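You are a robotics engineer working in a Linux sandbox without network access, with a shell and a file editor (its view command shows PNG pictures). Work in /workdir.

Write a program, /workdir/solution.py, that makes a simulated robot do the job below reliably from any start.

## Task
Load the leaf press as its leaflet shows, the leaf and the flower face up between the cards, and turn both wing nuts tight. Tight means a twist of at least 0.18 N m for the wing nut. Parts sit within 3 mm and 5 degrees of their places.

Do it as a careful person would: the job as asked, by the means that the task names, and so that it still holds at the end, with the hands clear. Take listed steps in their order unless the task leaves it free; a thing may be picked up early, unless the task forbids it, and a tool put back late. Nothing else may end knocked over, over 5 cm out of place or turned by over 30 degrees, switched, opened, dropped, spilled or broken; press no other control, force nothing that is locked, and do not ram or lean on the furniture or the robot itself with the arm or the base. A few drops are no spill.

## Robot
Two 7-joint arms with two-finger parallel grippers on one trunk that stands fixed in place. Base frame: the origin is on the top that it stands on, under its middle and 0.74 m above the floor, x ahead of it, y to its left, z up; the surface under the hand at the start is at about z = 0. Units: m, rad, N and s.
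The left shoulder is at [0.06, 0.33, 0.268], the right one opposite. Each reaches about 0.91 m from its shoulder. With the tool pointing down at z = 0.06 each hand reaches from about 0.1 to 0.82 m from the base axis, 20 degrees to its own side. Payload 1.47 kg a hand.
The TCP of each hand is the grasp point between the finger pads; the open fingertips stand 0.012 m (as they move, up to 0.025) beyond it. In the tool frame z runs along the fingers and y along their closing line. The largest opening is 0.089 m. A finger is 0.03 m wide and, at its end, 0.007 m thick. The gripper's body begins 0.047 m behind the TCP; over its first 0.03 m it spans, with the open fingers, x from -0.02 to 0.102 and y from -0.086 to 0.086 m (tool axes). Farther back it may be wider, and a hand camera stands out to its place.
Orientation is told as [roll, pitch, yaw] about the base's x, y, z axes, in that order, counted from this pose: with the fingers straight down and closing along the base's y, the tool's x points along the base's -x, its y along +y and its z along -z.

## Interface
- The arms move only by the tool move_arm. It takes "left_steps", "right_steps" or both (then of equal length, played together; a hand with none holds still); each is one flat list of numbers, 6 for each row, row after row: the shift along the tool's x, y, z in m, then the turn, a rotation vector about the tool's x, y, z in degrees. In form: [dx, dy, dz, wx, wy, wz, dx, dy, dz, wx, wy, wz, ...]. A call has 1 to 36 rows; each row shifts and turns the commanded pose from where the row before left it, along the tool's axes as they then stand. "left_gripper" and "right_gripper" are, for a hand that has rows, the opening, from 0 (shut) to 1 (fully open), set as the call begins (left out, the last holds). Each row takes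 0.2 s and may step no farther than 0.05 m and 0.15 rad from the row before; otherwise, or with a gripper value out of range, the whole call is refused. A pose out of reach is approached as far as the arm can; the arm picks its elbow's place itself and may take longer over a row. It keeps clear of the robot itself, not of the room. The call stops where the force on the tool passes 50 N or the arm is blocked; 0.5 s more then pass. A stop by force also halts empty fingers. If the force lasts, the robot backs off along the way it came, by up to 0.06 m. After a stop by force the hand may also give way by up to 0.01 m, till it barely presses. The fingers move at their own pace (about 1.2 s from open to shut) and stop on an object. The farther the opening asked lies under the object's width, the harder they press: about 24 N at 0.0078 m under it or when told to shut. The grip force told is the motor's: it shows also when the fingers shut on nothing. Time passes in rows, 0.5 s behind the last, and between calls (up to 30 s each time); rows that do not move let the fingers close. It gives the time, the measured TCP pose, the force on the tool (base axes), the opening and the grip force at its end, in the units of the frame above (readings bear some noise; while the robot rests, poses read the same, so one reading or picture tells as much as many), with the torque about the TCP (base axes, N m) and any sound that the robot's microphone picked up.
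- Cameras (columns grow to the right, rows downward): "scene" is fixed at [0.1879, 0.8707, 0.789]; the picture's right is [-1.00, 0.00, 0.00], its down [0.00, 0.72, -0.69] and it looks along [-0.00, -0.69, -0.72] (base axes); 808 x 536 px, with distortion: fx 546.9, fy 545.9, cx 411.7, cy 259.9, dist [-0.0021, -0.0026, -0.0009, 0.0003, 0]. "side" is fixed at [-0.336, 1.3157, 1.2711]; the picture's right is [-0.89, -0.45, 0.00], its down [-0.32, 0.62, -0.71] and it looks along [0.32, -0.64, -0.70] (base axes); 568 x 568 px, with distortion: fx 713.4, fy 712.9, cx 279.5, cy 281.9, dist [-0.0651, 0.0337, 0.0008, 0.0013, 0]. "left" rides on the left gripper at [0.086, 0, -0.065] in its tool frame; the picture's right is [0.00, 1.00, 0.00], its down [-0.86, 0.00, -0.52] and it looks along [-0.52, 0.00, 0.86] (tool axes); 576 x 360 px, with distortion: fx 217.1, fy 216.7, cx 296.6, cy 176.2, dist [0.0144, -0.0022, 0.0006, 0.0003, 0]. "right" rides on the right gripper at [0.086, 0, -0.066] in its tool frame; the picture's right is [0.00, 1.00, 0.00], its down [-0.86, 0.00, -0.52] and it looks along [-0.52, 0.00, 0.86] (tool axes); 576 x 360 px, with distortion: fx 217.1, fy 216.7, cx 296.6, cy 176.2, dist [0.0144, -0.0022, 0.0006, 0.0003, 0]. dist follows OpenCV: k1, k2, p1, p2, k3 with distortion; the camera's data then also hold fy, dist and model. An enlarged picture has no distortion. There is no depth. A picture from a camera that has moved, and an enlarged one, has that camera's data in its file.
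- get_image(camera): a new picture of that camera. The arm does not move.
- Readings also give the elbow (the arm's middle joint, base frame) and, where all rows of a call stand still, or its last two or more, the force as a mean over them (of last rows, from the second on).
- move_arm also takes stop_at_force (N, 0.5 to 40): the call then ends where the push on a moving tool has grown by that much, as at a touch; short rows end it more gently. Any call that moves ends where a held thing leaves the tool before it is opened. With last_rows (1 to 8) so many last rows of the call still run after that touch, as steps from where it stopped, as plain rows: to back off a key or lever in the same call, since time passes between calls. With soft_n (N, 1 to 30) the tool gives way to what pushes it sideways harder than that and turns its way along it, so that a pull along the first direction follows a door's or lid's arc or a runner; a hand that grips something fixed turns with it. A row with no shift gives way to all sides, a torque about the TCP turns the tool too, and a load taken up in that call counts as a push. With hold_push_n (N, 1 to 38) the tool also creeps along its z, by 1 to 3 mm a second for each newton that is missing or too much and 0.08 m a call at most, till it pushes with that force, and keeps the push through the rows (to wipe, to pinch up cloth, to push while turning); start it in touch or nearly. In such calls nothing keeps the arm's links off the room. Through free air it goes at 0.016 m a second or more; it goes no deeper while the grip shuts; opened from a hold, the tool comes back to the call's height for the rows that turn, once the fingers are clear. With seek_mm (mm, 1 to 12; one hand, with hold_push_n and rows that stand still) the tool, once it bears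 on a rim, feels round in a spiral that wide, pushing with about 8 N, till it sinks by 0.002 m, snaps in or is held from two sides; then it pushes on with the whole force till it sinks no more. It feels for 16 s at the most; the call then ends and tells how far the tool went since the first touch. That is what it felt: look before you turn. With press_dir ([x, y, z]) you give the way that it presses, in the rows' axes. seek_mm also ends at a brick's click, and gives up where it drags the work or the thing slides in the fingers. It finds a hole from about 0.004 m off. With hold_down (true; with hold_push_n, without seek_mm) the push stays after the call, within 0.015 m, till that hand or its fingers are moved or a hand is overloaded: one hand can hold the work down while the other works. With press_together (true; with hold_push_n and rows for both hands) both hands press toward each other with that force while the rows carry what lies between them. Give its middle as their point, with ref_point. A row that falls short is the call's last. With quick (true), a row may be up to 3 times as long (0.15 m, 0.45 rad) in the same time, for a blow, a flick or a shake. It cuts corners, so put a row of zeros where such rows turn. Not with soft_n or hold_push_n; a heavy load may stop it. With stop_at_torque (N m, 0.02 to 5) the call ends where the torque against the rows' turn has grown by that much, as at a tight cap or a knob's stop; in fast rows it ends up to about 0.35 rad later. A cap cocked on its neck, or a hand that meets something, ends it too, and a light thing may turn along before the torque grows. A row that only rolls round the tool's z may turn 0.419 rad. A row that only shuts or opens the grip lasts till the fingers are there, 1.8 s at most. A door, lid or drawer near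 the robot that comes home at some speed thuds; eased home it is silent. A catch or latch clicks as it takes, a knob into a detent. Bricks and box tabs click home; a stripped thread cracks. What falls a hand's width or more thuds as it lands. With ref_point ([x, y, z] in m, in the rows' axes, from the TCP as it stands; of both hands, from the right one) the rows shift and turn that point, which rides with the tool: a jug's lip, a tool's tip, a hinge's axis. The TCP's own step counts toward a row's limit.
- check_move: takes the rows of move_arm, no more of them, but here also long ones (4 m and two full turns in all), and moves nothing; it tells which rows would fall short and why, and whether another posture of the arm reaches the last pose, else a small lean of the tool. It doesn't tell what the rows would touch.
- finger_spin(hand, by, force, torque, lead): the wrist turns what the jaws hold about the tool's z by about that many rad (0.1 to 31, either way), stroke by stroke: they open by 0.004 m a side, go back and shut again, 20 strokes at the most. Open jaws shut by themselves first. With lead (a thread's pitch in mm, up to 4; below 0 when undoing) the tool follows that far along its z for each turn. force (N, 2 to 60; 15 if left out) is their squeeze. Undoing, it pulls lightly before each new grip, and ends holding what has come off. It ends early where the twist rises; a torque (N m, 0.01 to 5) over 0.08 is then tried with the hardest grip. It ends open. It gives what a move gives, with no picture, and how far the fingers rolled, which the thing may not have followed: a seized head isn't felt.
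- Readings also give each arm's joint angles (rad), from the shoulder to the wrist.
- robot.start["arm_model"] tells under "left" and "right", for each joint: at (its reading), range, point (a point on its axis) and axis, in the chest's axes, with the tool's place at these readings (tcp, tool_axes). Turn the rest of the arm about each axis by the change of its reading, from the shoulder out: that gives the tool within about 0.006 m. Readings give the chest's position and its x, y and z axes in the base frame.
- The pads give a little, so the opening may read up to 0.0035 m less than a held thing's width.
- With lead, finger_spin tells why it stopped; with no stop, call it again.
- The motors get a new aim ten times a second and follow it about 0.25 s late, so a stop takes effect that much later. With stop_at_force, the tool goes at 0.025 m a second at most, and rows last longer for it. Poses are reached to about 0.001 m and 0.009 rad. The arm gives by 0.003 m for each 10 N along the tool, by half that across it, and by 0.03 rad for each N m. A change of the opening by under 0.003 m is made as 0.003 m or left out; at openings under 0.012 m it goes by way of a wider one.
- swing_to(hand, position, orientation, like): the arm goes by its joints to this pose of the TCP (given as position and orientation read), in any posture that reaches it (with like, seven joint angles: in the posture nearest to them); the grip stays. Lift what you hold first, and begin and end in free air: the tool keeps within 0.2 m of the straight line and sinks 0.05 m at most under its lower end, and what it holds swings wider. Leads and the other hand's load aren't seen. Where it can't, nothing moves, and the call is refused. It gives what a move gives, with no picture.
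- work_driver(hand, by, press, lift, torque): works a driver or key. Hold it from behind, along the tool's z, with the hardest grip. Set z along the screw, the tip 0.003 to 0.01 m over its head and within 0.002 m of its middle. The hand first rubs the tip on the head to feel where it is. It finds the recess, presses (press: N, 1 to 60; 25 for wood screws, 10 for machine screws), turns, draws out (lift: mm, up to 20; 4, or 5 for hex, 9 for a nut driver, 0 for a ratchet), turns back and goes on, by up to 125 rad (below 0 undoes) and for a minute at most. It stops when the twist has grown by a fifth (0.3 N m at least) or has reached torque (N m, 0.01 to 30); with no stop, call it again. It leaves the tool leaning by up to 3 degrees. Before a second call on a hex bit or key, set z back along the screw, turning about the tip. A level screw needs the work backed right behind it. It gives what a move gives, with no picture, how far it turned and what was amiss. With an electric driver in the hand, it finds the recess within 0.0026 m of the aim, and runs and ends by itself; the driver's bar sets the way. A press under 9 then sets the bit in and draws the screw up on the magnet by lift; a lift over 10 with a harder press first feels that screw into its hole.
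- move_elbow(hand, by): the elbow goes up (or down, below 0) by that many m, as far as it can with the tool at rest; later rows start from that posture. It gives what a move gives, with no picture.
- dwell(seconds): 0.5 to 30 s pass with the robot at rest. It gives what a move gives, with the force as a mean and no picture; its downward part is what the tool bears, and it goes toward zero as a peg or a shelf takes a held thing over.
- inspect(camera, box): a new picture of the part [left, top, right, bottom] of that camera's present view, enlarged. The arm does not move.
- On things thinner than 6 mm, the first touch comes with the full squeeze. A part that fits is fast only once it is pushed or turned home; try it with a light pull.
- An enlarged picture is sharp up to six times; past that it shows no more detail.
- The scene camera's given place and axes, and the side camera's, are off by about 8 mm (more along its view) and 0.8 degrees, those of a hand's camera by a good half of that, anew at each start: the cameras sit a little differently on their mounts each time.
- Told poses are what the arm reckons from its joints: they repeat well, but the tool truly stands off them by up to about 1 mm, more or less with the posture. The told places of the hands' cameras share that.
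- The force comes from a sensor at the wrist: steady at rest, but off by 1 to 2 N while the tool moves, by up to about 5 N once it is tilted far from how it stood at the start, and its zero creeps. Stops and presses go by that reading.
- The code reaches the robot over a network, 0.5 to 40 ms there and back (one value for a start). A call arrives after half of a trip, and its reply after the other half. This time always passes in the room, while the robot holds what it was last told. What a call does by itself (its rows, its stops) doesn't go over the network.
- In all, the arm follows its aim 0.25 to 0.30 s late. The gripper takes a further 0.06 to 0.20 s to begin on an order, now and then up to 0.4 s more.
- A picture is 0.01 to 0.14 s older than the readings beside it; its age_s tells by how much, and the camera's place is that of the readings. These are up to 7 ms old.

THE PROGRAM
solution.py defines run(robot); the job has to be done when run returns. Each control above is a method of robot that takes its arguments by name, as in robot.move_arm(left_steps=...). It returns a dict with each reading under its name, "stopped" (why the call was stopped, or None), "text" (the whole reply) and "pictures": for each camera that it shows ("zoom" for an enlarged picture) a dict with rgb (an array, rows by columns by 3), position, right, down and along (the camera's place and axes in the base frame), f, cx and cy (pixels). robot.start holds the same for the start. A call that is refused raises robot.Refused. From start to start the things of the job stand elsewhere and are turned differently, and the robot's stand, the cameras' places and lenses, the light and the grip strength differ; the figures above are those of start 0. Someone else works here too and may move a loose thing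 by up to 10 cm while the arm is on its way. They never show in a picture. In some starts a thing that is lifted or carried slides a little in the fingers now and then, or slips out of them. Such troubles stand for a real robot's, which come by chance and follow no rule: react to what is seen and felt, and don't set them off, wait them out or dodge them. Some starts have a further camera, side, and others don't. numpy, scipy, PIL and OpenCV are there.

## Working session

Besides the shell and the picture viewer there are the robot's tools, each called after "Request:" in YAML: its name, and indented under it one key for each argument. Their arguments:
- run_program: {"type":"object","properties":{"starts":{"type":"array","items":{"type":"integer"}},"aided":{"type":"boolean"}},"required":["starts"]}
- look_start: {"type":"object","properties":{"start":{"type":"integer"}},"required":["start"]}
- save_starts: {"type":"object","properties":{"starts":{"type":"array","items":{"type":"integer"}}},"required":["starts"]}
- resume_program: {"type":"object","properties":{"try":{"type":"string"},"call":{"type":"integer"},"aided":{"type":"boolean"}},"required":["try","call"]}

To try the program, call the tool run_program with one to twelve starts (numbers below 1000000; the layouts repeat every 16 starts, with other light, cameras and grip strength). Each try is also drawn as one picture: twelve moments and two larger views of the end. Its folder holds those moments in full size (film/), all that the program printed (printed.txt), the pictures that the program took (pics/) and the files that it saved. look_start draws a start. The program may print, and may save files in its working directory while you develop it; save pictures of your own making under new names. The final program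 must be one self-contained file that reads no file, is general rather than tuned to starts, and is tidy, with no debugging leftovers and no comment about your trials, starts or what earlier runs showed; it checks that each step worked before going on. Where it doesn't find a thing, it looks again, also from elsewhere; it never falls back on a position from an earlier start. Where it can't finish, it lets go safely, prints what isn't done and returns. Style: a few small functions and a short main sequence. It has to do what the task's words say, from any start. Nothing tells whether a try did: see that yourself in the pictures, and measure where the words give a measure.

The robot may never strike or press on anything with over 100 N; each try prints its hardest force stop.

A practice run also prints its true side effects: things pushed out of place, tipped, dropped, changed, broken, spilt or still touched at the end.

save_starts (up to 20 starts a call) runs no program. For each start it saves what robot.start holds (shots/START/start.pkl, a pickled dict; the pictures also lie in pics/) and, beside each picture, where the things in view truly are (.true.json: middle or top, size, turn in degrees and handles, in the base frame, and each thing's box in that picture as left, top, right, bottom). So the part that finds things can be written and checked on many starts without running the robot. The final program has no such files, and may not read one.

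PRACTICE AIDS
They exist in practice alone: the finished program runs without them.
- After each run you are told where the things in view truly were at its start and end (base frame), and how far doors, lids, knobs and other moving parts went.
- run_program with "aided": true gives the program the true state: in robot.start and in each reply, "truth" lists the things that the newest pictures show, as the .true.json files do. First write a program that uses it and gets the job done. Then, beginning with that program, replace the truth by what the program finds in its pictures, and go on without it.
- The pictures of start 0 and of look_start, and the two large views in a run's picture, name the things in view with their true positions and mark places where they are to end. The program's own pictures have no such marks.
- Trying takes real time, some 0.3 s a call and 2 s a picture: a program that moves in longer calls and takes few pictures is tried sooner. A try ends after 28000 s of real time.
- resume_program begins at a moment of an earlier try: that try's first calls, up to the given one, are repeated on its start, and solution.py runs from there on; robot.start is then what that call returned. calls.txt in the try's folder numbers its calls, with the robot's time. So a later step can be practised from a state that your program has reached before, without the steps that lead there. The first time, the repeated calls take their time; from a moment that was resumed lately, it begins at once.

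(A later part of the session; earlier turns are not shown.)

```bash
cd /workdir/dev; ls src; wc -l src/*; cat mk.sh; cat src/d_job.py
```

```text
a_base.py
b_vision.py
c_arm.py
d_job.py
e_nuts.py
f_main.py
m_drop.py
m_nuts.py
m_t.py
z_debug.py
  134 src/a_base.py
  362 src/b_vision.py
  175 src/c_arm.py
  577 src/d_job.py
  199 src/e_nuts.py
   29 src/f_main.py
   45 src/m_drop.py
   19 src/m_nuts.py
   45 src/m_t.py
   35 src/z_debug.py
 1620 total
#!/bin/bash
cd /workdir/dev/src; cat a_base.py b_vision.py c_arm.py d_job.py $(ls e_nuts.py 2>/dev/null) ${1:-f_main.py} z_debug.py > /workdir/solution.py; python -m pyflakes /workdir/solution.py 2>/dev/null; python -c "import ast;ast.parse(open('/workdir/solution.py').read())"
# ---------------------------------------------------------------- the workplace

class Bench:
    """The arms and what is known of the things on the table."""

    def __init__(self, robot):
        self.arms = [Arm(robot, "left"), Arm(robot, "right")]
        self.things = []  # what lies about loose
        self.slots = []  # where layers lay on their rests
        self.press = self.leaflets = None
        self.stack = []
        self.tight = []  # the ends of the press (1, -1) whose nuts are done
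        self.in_doubt = False  # whether the part last taken may have reached the press
        self.tried = Counter()
        self.surveys = 0

    @property
    def stack_top(self):
        return SIZE["base"][2] + sum(SIZE[kind][2] for kind in self.stack)

    def stud(self, end):
        return apply(self.press.pose, (end * STUD_X, 0, STUD_TOP - SIZE["base"][2]))

    def loose(self, kind):
        """The things of a kind that are not yet part of the press."""
        if kind == "nut":
            def fitted(pose):
                return pose[2, 3] > 0.03 and any(apart(pose, flat(*self.stud(end))) < 0.03 for end in self.tight)
        else:
            def fitted(pose):
                return self.stack[-1:] == [kind] and apart(pose, self.press.pose) < 0.03
        return [thing for thing in self.things if thing.kind == kind and not fitted(thing.pose)]

    def slot_of(self, slab):
        """The slot of the rests on which the thing lies squarely, if any."""
        return next((slot for slot in self.slots if slab.kind != "nut" and apart(slot, slab.pose) < 0.012
                     and abs(slot[:3, 0] @ slab.pose[:3, 0]) > 0.99), None)

    def use(self, arm):
        for other in self.arms:
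            if other is not arm:
                other.park()

    def blocks(self, skip):
        """The top face and the size of all that is known to stand on the table, but for one thing."""
        blocks = [(flat(*nut_middle(thing.pose) + (0, 0, 0.01)), NUT_BLOCK) if thing.kind == "nut"
                  else (thing.pose, SIZE[thing.kind]) for thing in self.things if thing is not skip]
        blocks += [(slot @ flat(x, 0, 0), RAIL_BLOCK) for slot in self.slots for x in (RAIL_X, -RAIL_X)]
        if skip is not self.press:
            blocks += [(self.press.pose, SIZE["base"])]
            blocks += [(flat(0, 0, self.stack_top - SIZE["base"][2]) @ self.press.pose, SIZE[kind]) for kind in self.stack[-1:]]
            blocks += [(flat(*self.stud(end) + (0, 0, 0.01)), NUT_BLOCK) if end in self.tight
                       else (flat(*self.stud(end)), STUD_BLOCK) for end in (1, -1)]
        return blocks

    def clearances(self, points, skip):
        """For each block and point, how far the point lies beside the block and how far above it."""
        poses, sizes = zip(*[(inv(pose), size[:2]) for pose, size in self.blocks(skip)])
        local = np.array([apply(pose, points) for pose in poses])
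        return (abs(local[..., :2]) - np.array(sizes)[:, None] / 2).max(2), local[..., 2]

    def gaps(self, points, skip=None):
        """How far the points stay from the leaflets and from each known thing."""
        beside = abs(points[:, 1:2] - self.leaflets[:, 1]) < 0.03
        ahead = np.where(beside, self.leaflets[:, 0], 1).min(1) + 0.5 * points[:, 2] - points[:, 0]
        return np.r_[ahead.min(), np.maximum(*self.clearances(points, skip)).min(1)]

    def clash(self, points, skip):
        """By how much the points would have to rise to clear the table and what stands on it."""
        beside, above = self.clearances(points, skip)
        return -above[beside < 0.0025].min(initial=points[:, 2].min())

    def crowding(self, pose, opening, skip=None):
        """A cost for how near the hand comes to other things at this pose."""
        gaps = self.gaps(apply(pose, hand_points(opening)), skip)
        return 0.5 * np.maximum(0.018 - gaps, 0).sum() + 4.5 * np.maximum(-gaps, 0).sum()

    def choose(self, options, purpose):
        """Of (cost, poses, plan) take the cheapest whose poses one arm reaches, and clear the way for that arm.
        Choices that were made before for the same purpose count as dearer."""
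        ranked = []
        for (cost, poses, plan), arm in product(options, self.arms):
            twists, radii = [abs(arm.twist(pose)) for pose in poses], np.array([arm.radius(pose) for pose in poses])
            if max(twists) < 2.85 and radii.max() < 0.71:
                key = (purpose, arm.side, *np.round(split(poses[0]) / (0.03, 0.03, 1, 0.7, 0.2, 0.2)))
                cost += 0.002 * max(twists) + 0.02 * abs(radii - 0.42).max() + 0.002 * arm.parked
                cost += 0.1 * max(0.25 - min(norm(pose[:2, 3] - arm.foot * (1, -1)) for pose in poses), 0)
                ranked.append((cost + 0.004 * self.tried[key], key, arm, poses, plan))
        for _, key, arm, poses, plan in sorted(ranked, key=lambda item: item[0])[:120]:
            self.use(arm)
            if all(arm.reaches(pose) for pose in poses):
                self.tried[key] += 1
                log('choose',purpose,arm.side,_,split(poses[0]))
                return arm, plan
        raise Mishap(f"no hand reaches to {purpose}")


def survey(bench):
    """Look over the table from high up, each time from other places, and list what lies there."""
    x, shift, lean = ((0.36, 0, 0.17), (0.4, 0.09, 0.22), (0.31, -0.07, 0.17))[bench.surveys % 3]
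    bench.surveys += 1
    views = []
    for arm in bench.arms:
        bench.use(arm)
        for y in (0.05, 0.3, 0.55):
            arm.travel(hand(x, arm.sign * y + shift, SURVEY_HEIGHT - 0.02, 0, lean), SURVEY_HEIGHT - 0.02)
            arm.grip(FULL_OPENING)
            views.append(arm.look())
        arm.table_tone = table_tone(views[-3:])
    for arm in bench.arms:
        if not arm.calibrated:
            calibrate(bench, arm, find_slabs(views, "card", (0.017,), 0.75))
    find_press(bench, views)
    list_things(bench, views)
    if bench.leaflets is None:
        bench.leaflets = find_leaflets(views)
        bench.slots = [flat(*thing.pose[:2, 3], REST_TOP, yaw_of(thing.pose)) for thing in bench.things
                       if thing.kind not in ("board", "nut")]
        sideways = [thing.pose[1, 3] for thing in bench.things + [bench.press]]
        for arm in bench.arms:
            arm.lane_span = (min(sideways) + 0.1, max(sideways) - 0.1)
    log('survey',' '.join('%s %.2f(%d,%d,%d)'%(s.kind,getattr(s,'score',0),*s.pose[:2,3]*1e3,np.degrees(yaw_of(s.pose))) for s in bench.things+[bench.press]))


def find_press(bench, views):
    """Find the bare base, or the top layer near to where the press stood. If it is hidden, it has not moved."""
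    kind = (["base"] + bench.stack)[-1]
    slabs = [slab for slab in find_slabs(views, kind, (bench.stack_top,), 0.75) if is_kind(slab, kind)
             and (bench.press is None or apart(slab.pose, bench.press.pose) < 0.12)]
    if slabs:
        pose = flat(*slabs[0].pose[:2, 3], SIZE["base"][2], yaw_of(slabs[0].pose))
        bench.press = Thing("base", facing(pose, bench.press.pose[:3, 0] if bench.stack else (1, 0, 0)))
    elif bench.press is None:
        raise Mishap("the press base was not seen")


def list_things(bench, views):
    """List the layers and nuts that are still wanted. Later on they may lie aslant or on one another."""
    if bench.slots:
        low, high = bench.arms[0].lane_span
        slabs = [slab for slab in find_slabs(views, "card", (0.017, 0.045), 0.58) if low - 0.22 < slab.pose[1, 3] < high + 0.22]
    else:
        slabs = find_slabs(views, "card", (0.017,), 0.75)
    nuts = [nut for nut in find_nuts(views, bench.press, bench.stack_top)
            if not any(slab.kind == "flower" and covers(slab, nut.pose, 0) for slab in slabs)
            and abs(nut.pose[1, 3] - bench.press.pose[1, 3]) < 0.33]
    nuts += [thing for thing in bench.things if thing.kind == "nut" and thing.pose[2, 3] > 0.03
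             and all(apart(thing.pose, nut.pose) > 0.022 for nut in nuts)]
    bench.things = slabs + sorted(nuts, key=lambda nut: apart(nut.pose, bench.press.pose))
    wanted = Counter(ORDER[len(bench.stack):] + ("nut",) * (2 - len(bench.tight)))
    bench.things = [thing for kind, count in wanted.items() for thing in bench.loose(kind)[:count]]


def calibrate(bench, arm, slabs):
    """Find how the hand's camera truly sits, by looking at a card or blotter from all sides."""
    slabs = [slab for slab in slabs if slab.kind in ("card", "leaf", "flower")][:5]
    if not slabs:
        raise Mishap("no card was seen")
    slab = min(slabs, key=lambda slab: abs(arm.radius(slab.pose) - 0.42) + 0.1 * (slab.kind != "card"))
    pose = flat(*slab.pose[:2, 3], REST_TOP + SIZE[slab.kind][2], yaw_of(slab.pose))
    bench.use(arm)
    views = []
    poses = [pose @ hand(0, 0, 0, turn) @ flat(-back, 0, -height) for turn in np.arange(4) * PI / 2
             for back, height in (((0, 0.08), (0.01, 0.16)) if round(turn / PI * 2) % 2 == 0 else ((0.06, 0.13),))]
    for goal in sorted(poses, key=lambda goal: round(arm.twist(goal), 1)):
        if abs(arm.twist(goal)) < 2.85 and arm.reaches(goal):
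            arm.travel(goal)
            views.append(arm.look(pose, SLAB_VIEW))
    if len(views) < 3:
        raise Mishap("the card cannot be seen from enough sides")
    arm.mount, arm.calibrated = solve_mount(views, Thing(slab.kind, pose)), True


def persist(bench, what, step, *arguments):
    """Repeat a step until it reports that it is done; after a mishap let go, and look over the table again."""
    look_again = False
    for _ in range(TRIES):
        try:
            if look_again:
                let_go(bench)
                survey(bench)
            look_again = False
            if step(bench, *arguments):
                log('DONE',what,bench.arms[0].state['t'],bench.arms[1].state['t'])
                checkpoint(bench)
                return
        except Mishap as mishap:
            print(f"{what}: {str(mishap)[:90]}") if "L" not in what and "N" not in what else None; log("MISHAP",what,mishap)
            look_again = True
    raise Unfinished(what)


def let_go(bench):
    """Put back what a hand still holds, and lift the hands clear."""
    for arm in bench.arms:
        origin, arm.taken_from = arm.taken_from, None
        if origin is not None and arm.holds():
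            put_down(arm, origin)
        elif not arm.parked:
            if arm.read("gripper_force") > 4:
                arm.ease()
                arm.grip(arm.read("grip_width") + 0.008)
            arm.retreat()


# ---------------------------------------------------------------- taking and putting

def take(arm, goal, width, spare, margin=0.012, probe=0.0):
    """Bring the open fingers down to the goal and close them on something of this width. They may stop short
    of the goal by the spare distance, on whatever it lies on, and they feel for that by so much deeper."""
    arm.grip(min(width + margin, FULL_OPENING))
    approach = goal[:3, 2]
    arm.go(rigid(-0.07 * approach) @ goal)
    if arm.feel(0.035 * approach, 6, 0.004):
        raise Mishap("something is in the hand's way")
    arm.settle(rigid(-0.035 * approach) @ goal)
    growth = fingertip(width) - fingertip(width + margin)
    deeper = growth + probe if probe else 0
    short = arm.feel((0.035 + deeper) * approach)
    if short > deeper + spare:
        raise Mishap("the fingers came down on something")
    back = max(growth - 0.0004, 0.001) if short else 0
    arm.go(rigid(-max(back, deeper - short) * approach) @ arm.aim)
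    arm.grip(max(width - 0.006, 0))
    arm.follow([arm.aim])
    log('took',arm.read('grip_width'),width,arm.read('gripper_force'),short,deeper,arm.read('contact_force'))
    if not arm.holds() or abs(arm.read("grip_width") - width) > 0.004:
        raise Mishap("the fingers did not close on the part")
    arm.taken_from = arm.pose()


def carry(arm, goal):
    """Take the load to the goal: a nut over all the rest, a layer over the studs, the base just off the table."""
    width = arm.read("grip_width")
    arm.travel(goal, NUT_CARRY_HEIGHT if width < 0.04 else CARRY_HEIGHT if width < 0.065 else 0)
    if not arm.holds():
        raise Mishap("the part slipped out")


def release(arm):
    arm.taken_from = None
    arm.grip(arm.read("grip_width") + 0.012)
    arm.rise(max(CARRY_HEIGHT - arm.aim[2, 3], 0.04))


def put_down(arm, goal):
    """Carry the load over the goal, lower it until it is there or touches, and let go."""
    carry(arm, flat(0, 0, 0.03) @ goal)
    arm.feel((0, 0, -0.03), 4)
    release(arm)


def span(kind, grasp):
    """The slab's width between the fingers."""
    return abs(grasp[1:3, 1]) @ SIZE[kind][1:]


def edge_grasp(kind, offset, azimuth, lean, slant):
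    """The hand's pose in a slab's frame, with the fingers on its long edges and the slab aslant between them."""
    _, width, thickness = SIZE[kind]
    depth = GRIP_DEPTH + (width * abs(np.sin(slant)) - thickness * np.cos(slant)) / 2
    tips = rigid((offset, 0, -thickness / 2), (-slant, 0, 0)) @ hand(0, 0, -depth, azimuth, lean)
    return tips @ flat(0, 0, -fingertip(span(kind, tips)))


def slab_grasps(bench, slab, pose):
    """(cost, hand pose to take it, hand pose to lay it down) in the slab's frame, for the ways in which the
    fingers find room to take a slab that lies at the pose."""
    roll = np.arcsin(pose[2, 1])
    leans = (0, 0.26, -0.26) + ((0.52, -0.45) if SIZE[slab.kind][2] > 0.01 else ())
    slants = [np.copysign(slant, roll) for slant in (0, 0.15, 0.3, 0.42) if 0 <= abs(roll) - slant < 0.65]
    slants += [roll] * (0.03 < abs(roll) < 0.46)
    for offset, azimuth, lean, slant in product(np.linspace(-0.09, 0.09, 13), (0, PI), leans, slants):
        grasp = edge_grasp(slab.kind, offset, azimuth, lean, slant)
        width = span(slab.kind, grasp)
        clash = bench.clash(apply(pose @ grasp, np.r_[hand_points(width), hand_points(width + 0.012)]), slab)
        bite = GRIP_DEPTH - clash - 0.02 * abs(roll - slant)
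        if bite > 0.001:
            cost = 0.15 * abs(offset) + 0.03 * abs(lean) + 0.2 * slant ** 2 + 12 * max(0.003 - bite, 0)
            raised = flat(0, 0, max(clash, 0)) @ pose @ grasp
            yield (cost + bench.crowding(raised, width + 0.012, slab), grasp,
                   edge_grasp(slab.kind, offset, azimuth, lean, 0))


def is_plain(grasp):
    return abs(grasp[0, 3]) < 1e-6 and grasp[2, 2] < -0.9999


def lookout(goal):
    """Where the hand stands to look at what it will take at the goal."""
    return goal @ flat(0, 0, -0.11)


def sight_slab(bench, arm, slab, goal):
    """Measure the slab's pose from above the goal and from a little to the side of that."""
    arm.travel(lookout(goal))
    arm.grip(FULL_OPENING)
    views = [arm.look(slab.pose, SLAB_VIEW)]
    asides = [flat(*side * 0.06 * goal[:2, 1], 0) @ lookout(goal) for side in (1, -1)]
    for aside in sorted(asides, key=lambda pose: abs(pose[1, 3] - bench.press.pose[1, 3])):
        if arm.radius(aside) > 0.2 and arm.reaches(aside):
            arm.go(aside)
            views.append(arm.look(slab.pose, SLAB_VIEW))
            break
    pose = fit_lying(views, slab)
    if pose is None:
        raise Mishap(f"the {slab.kind} is not where it was")
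    slab.pose = pose


def take_slab(bench, arm, slab, grasp):
    """Look at the slab from close by, take it and lift it."""
    for _ in range(3):
        before = slab.pose
        sight_slab(bench, arm, slab, before @ grasp)
        if apart(before, slab.pose) < 0.015:
            break
    arm.go(lookout(slab.pose @ grasp))
    take(arm, slab.pose @ grasp, span(slab.kind, grasp), GRIP_DEPTH - 0.0015, probe=0.002)
    arm.rise(0.02 if slab is bench.press else max(0.06 - apply(slab.pose, slab_outline(slab.kind))[:, 2].min(), 0.02))


def shift_slab(bench, slab, places):
    """Move a slab to the best of (cost, pose) that can be reached, taking it wherever the fingers find room."""
    opening = SIZE[slab.kind][1] + 0.012
    options = [(cost + place_cost + bench.crowding(place @ level, opening, slab),
                [slab.pose @ grasp, lookout(slab.pose @ grasp), place @ level], (grasp, place, level))
               for cost, grasp, level in slab_grasps(bench, slab, slab.pose) for place_cost, place in places]
    arm, (grasp, place, level) = bench.choose(options, f"shift the {slab.kind}")
    log('grasp',grasp[0,3],np.degrees(np.arcsin(grasp[2,1])))
    take_slab(bench, arm, slab, grasp)
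    put_down(arm, place @ level)
    slab.pose = place


# ---------------------------------------------------------------- the press

def cramped(bench, pose):
    """By how much a press at this pose stands too near to the arms' columns or the trunk for the hands to work."""
    studs = apply(pose, [(STUD_X, 0, 0), (-STUD_X, 0, 0)])[:, :2]
    return max(0.16 - norm(studs, axis=1).min(),
               *[max(0.225 - arm.radius(pose), 0.2 - norm(studs - arm.foot, axis=1).min()) for arm in bench.arms], 0)


def make_room(bench):
    """Move the base a little if it stands where the hands cannot work on it."""
    if cramped(bench, bench.press.pose) < 0.02:
        return True
    places = []
    for dx, dy, turn in product(np.arange(-0.02, 0.11, 0.01), np.arange(-0.08, 0.09, 0.01), np.linspace(-0.42, 0.42, 7)):
        pose = flat(dx, dy, 0) @ bench.press.pose @ flat(0, 0, 0, turn)
        if cramped(bench, pose) < 0.018:
            gaps = bench.gaps(apply(pose, slab_outline("base")), bench.press)
            if gaps.min() > 0.012:
                places.append((cramped(bench, pose) + np.maximum(0.035 - gaps, 0).sum() + 0.01 * abs(turn)
                               + 0.2 * np.hypot(dx, dy) + 0.05 * (np.hypot(dx, dy) > 0.043), pose))
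    if not places:
        return True
    places = sorted(places, key=lambda item: item[0])[:3]
    log('room',[(c,p[:2,3],yaw_of(p)) for c,p in places])
    shift_slab(bench, bench.press, places)
    bench.press.pose = facing(bench.press.pose, (1, 0, 0))
    return True


def sight_stud(bench, arm, end, reach):
    """Look at a stud's tip from where the hand stands, and shift the press's pose to match."""
    stud = flat(*bench.stud(end))
    tip = find_disc(arm.look(stud, [2 * reach + 0.008] * 2), stud, STUD_TIP_RADIUS, reach)
    if tip is None:
        raise Mishap("the stud is not where it was")
    bench.press.pose = rigid(tip - stud[:3, 3]) @ bench.press.pose


def sight_press(bench, arm, azimuth):
    """Measure the press's pose by the stud under the camera and the base's long edges. Gives the view."""
    press = bench.press
    arm.travel(hand(*press.pose[:2, 3], LOOK_HEIGHT - 0.02, azimuth))
    arm.grip(FULL_OPENING)
    view = arm.look(press.pose, SLAB_VIEW)
    end = 1 if arm.aim[:3, 0] @ press.pose[:3, 0] > 0 else -1
    sight_stud(bench, arm, end, 0.016)

    def about_stud(yaw):
        return flat(*bench.stud(end)[:2], SIZE["base"][2], yaw) @ flat(-end * STUD_X, 0, 0)

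    match, pose = max((fit_slab([view], about_stud(yaw_of(press.pose) + turn), SIZE["base"], (0, 1, 0, 0, 0, 1), (0.0015,) * 2)
                       for turn in np.linspace(-0.07, 0.07, 15)), key=lambda item: item[0])
    press.pose = about_stud(yaw_of(pose))
    log('press',match,press.pose[:2,3],np.degrees(yaw_of(press.pose)),(inv(pose)@press.pose)[1,3]*1e3)
    if match < 0.35:
        raise Mishap("the base's edges are not clear")
    return view


def seat_of(bench, kind):
    """The pose of the next layer once it lies in the press."""
    return flat(0, 0, bench.stack_top + SIZE[kind][2] - SIZE["base"][2]) @ bench.press.pose


def layer_is_in(bench, kind, turns=(0, PI)):
    """Whether the layer lies on top of the stack, with a stud through it at the end that the camera is over."""
    over = [(0, [bench.press.pose @ hand(0, 0, LOOK_HEIGHT - SIZE["base"][2], turn)], turn) for turn in turns]
    arm, turn = bench.choose(over, f"check layer {len(bench.stack) + 1}")
    view = sight_press(bench, arm, yaw_of(bench.press.pose) + turn)
    seat, xs = seat_of(bench, kind), np.linspace(-0.07, 0.07, 29)
    match, pose = fit_slab([view], seat, SIZE[kind], (1, 1, 1, 0, 0, 1), (0.002, 0.0015), bright=False)
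    ledge = paleness(view.patch(bench.press.pose, xs, (-0.0335, 0.0335))) - paleness(view.patch(seat, xs, (-0.02, 0, 0.02)))
    log('check',classify(view,seat,0.8).kind,match,ledge,(inv(seat)@pose)[:3,3]*1e3)
    return (is_kind(classify(view, seat, 0.8), kind) and (bool(bench.stack) or ledge > 0.12)
            and match > 0.4 and norm(pose[:3, 3] - seat[:3, 3]) < 0.005)


def pose_in_hand(arm, kind, guess):
    """The pose of the held layer in the tool frame, from its long edges and the hole under the camera."""
    end = np.sign(guess[0, 0])
    view = arm.look(arm.pose() @ guess @ flat(end * 0.06, 0, 0), (0.1, 0.08))
    match, pose = fit_slab([view], view.tool @ guess, (0.26, *SIZE[kind][1:]), (0, 1, 1, 0, 1, 1), (0.008, 0.004, 0.002), False)
    hole = find_disc(view, pose @ flat(end * STUD_X, 0, 0), HOLE_RADIUS, 0.015, hole=True)
    log('in hand',match,(inv(guess)@inv(view.tool)@pose)[:3,3]*1e3,Rotation.from_matrix((inv(guess)@inv(view.tool)@pose)[:3,:3]).as_rotvec()*1e3)
    if match < 0.5 or hole is None:
        raise Mishap(f"the {kind} does not sit right in the fingers")
    return inv(view.tool) @ pose @ flat(apply(inv(pose), hole)[0] - end * STUD_X, 0, 0)


def thread_layer(bench, arm, kind, seat, held):
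    """Lower the held layer over the studs until it or the fingertips meet the stack, and let go."""
    drop = STUD_TOP + 0.008 - bench.stack_top
    hover = flat(0, 0, drop) @ seat
    carry(arm, hover @ inv(held))
    for _ in range(3):
        held = pose_in_hand(arm, kind, held)
        arm.settle(hover @ inv(held))
        height = arm.feel((0, 0, -drop - 0.004), 4) - 0.004
        log('lowered',height,arm.read('contact_force'),arm.read('moment'))
        if -0.003 < height < 0.0065:
            release(arm)
            return
        arm.go(hover @ inv(held))
    raise Mishap(f"the {kind} does not go over the studs")


def prospect(bench, slab, shift):
    """A cost for shifting a slab: for what it would run into, and for the best grasp that it would leave."""
    outline = apply(slab.pose, slab_outline(slab.kind))
    blocked = max(bench.clash(outline + share * shift, slab) for share in (0, 0.5, 1)) - bench.clash(outline, slab)
    if shift @ slab.pose[:3, 2] > 0.25 * norm(shift):
        return 4 * blocked + 0.04
    return 4 * blocked + min([cost for cost, *_ in slab_grasps(bench, slab, rigid(shift) @ slab.pose)] + [0.1])


def nudges(bench, slab):
    """(cost, poses, plan) for shifting a slab with the shut fingers: pushing at an edge, or drawing it by its face."""
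    half = np.array(SIZE[slab.kind]) / 2
    for (axis, distance), sign in product(((0, 0.03), (0, 0.055), (1, 0.022), (1, 0.045)), (1, -1)):
        way = flat(0, 0, 0, yaw_of(slab.pose))[:3, axis] * sign
        slope = way @ slab.pose[:3, 2]
        if slope < -0.15 or slope > 0.5 and distance > 0.03:
            continue
        cost = 0.035 + 0.1 * distance + prospect(bench, slab, distance * way)
        stand_off = (0.021, 0.013)[axis]
        for aside, turn in product((None, 0, 0.5, -0.5), (0, PI)):
            point = np.zeros(3)
            if aside is not None:
                point[axis], point[1 - axis] = -sign * half[axis], aside * half[1 - axis]
            contact = hand(*apply(slab.pose, point) + (0, 0, fingertip(0)), yaw_of(slab.pose) + turn)
            path = [rigid(along * way) @ contact for along in np.linspace(0, distance, 4)]
            if aside is None:
                if slope < 0.2:
                    yield cost + 0.015, [path[0], lookout(path[0]), path[-1]], (draw_slab, slab, path[0], distance * way)
                continue
            path = [rigid(-stand_off * way) @ contact] + [rigid((0.006 - stand_off) * way) @ pose for pose in path]
            depth = min(-max(bench.clash(apply(pose, hand_points(0)), slab) for pose in path) - 0.0007, 0.012)
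            if depth > 0.002:
                start, end = flat(0, 0, -depth) @ path[0], flat(0, 0, -depth) @ path[-1]
                yield (cost + 0.1 * abs(point[1 - axis]) + 3 * max(0.005 - depth, 0), [start, lookout(start), end],
                       (push_slab, slab, start, end[:3, 3] - start[:3, 3]))


def touch_down(arm, goal):
    """Bring the shut fingers down at the goal, to a little below it at most. Gives how far above it they touch."""
    arm.travel(lookout(goal))
    arm.grip(0)
    arm.go(flat(0, 0, 0.04) @ goal)
    return arm.feel((0, 0, -0.044), 3) - 0.004


def push_slab(bench, arm, slab, start, shift):
    height = touch_down(arm, start)
    if height > 0.004:
        raise Mishap("the fingers came down on something")
    arm.rise(max(-height - 0.001, 0) + 0.001)
    left = arm.feel(shift, 8, 0.003)
    log('pushed',height,left,shift)
    arm.go(rigid(-0.3 * shift) @ arm.aim)
    arm.rise(0.07)
    slab.pose = rigid(0.8 * shift) @ slab.pose


def draw_slab(bench, arm, slab, start, shift):
    if touch_down(arm, start) < -0.0035:
        raise Mishap(f"the fingers did not meet the {slab.kind}")
    arm.follow([rigid(share * shift) @ arm.aim for share in np.linspace(0, 1, 30)], hold_push_n=5)
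    log('drawn',shift,arm.read('contact_force'))
    arm.rise(0.07)
    slab.pose = rigid(0.8 * shift) @ slab.pose


def restage(bench, arm, slab):
    """Lay a slab on a free slot of the rests, where it can be taken by its middle."""
    free = [flat(0, 0, SIZE[slab.kind][2]) @ slot for slot in bench.slots if apart(slot, slab.pose) > 0.01]
    places = [(max(0.26 - min(other.radius(slot) for other in bench.arms), 0) / 5, slot @ flat(0, 0, 0, turn))
              for slot in free for turn in (0, PI) if bench.clash(apply(slot, slab_outline(slab.kind)), slab) < 0.001]
    shift_slab(bench, slab, places)


def load_slab(bench, arm, slab, grasp, turn):
    """Take the slab by its middle and lower it over the studs."""
    sight_press(bench, arm, split(seat_of(bench, slab.kind) @ flat(0, 0, 0, turn) @ grasp)[3])
    take_slab(bench, arm, slab, grasp)
    bench.things.remove(slab)
    bench.in_doubt = True
    thread_layer(bench, arm, slab.kind, seat_of(bench, slab.kind) @ flat(0, 0, 0, turn), inv(arm.taken_from) @ slab.pose)
    if not layer_is_in(bench, slab.kind):
        raise Mishap(f"the {slab.kind} does not lie in the press")
    bench.stack.append(slab.kind)
    bench.in_doubt = False


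def loadings(bench, slab):
    """(cost, poses, plan) for taking a slab to the press, or else to a better place first."""
    hides_press = any(covers(bench.press, flat(*point), 0) for point in apply(slab.pose, slab_outline(slab.kind)))
    free_slot = len([thing for thing in bench.things if bench.slot_of(thing) is not None]) < len(bench.slots)
    for cost, grasp, _ in slab_grasps(bench, slab, slab.pose):
        poses = [slab.pose @ grasp, lookout(slab.pose @ grasp)]
        if is_plain(grasp) and not hides_press and slab.kind == ORDER[len(bench.stack)]:
            for turn, extra in ((0, 0), (PI, 0.06 * (slab.kind in ("leaf", "flower")))):
                goal = seat_of(bench, slab.kind) @ flat(0, 0, 0, turn) @ grasp
                yield cost + extra, poses + [goal, lookout(goal)], (load_slab, slab, grasp, turn)
        elif free_slot:
            yield cost + (0.005 if bench.slot_of(slab) is None else 0.02), poses, (restage, slab)


def has_landed(bench, kind):
    """Whether a layer that was last seen in the fingers has come to lie in the press, over both studs."""
    try:
        return all(layer_is_in(bench, kind, (turn,)) for turn in (0, PI))
    except Mishap:
        if all(bench.slot_of(slab) is not None for slab in bench.loose(kind)):
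            raise
        return False


def add_layer(bench, kind):
    """Work toward the next layer lying in the press. One that lies astray comes before those on the rests,
    and if none is to be seen, whatever else lies astray is cleared away."""
    count = len(bench.stack)
    landed, bench.in_doubt = bench.in_doubt and has_landed(bench, kind), False
    if landed:
        bench.things = [thing for thing in bench.things if thing.kind != kind or apart(thing.pose, bench.press.pose) > 0.02]
        bench.stack.append(kind)
        return True
    slabs, options = bench.loose(kind), []
    strays = [slab for slab in slabs or bench.things if bench.slot_of(slab) is None and slab.kind in (kind, *ORDER[:-1])]
    for slab in strays[:1]:
        goals = [hand(*slab.pose[:2, 3], 0.035, yaw_of(slab.pose) + turn) for turn in (0, PI)]
        arm, goal = bench.choose([(0, [lookout(goal)], goal) for goal in goals], f"look at the {slab.kind}")
        sight_slab(bench, arm, slab, goal)
        options += nudges(bench, slab)
    options += [option for slab in strays[:1] or slabs for option in loadings(bench, slab)]
    if not options:
        raise Mishap(f"no {kind} was seen where it can be taken")
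    arm, (action, *details) = bench.choose(options, f"take layer {count + 1}")
    log('action',action.__name__)
    action(bench, arm, *details)
    return len(bench.stack) > count
```

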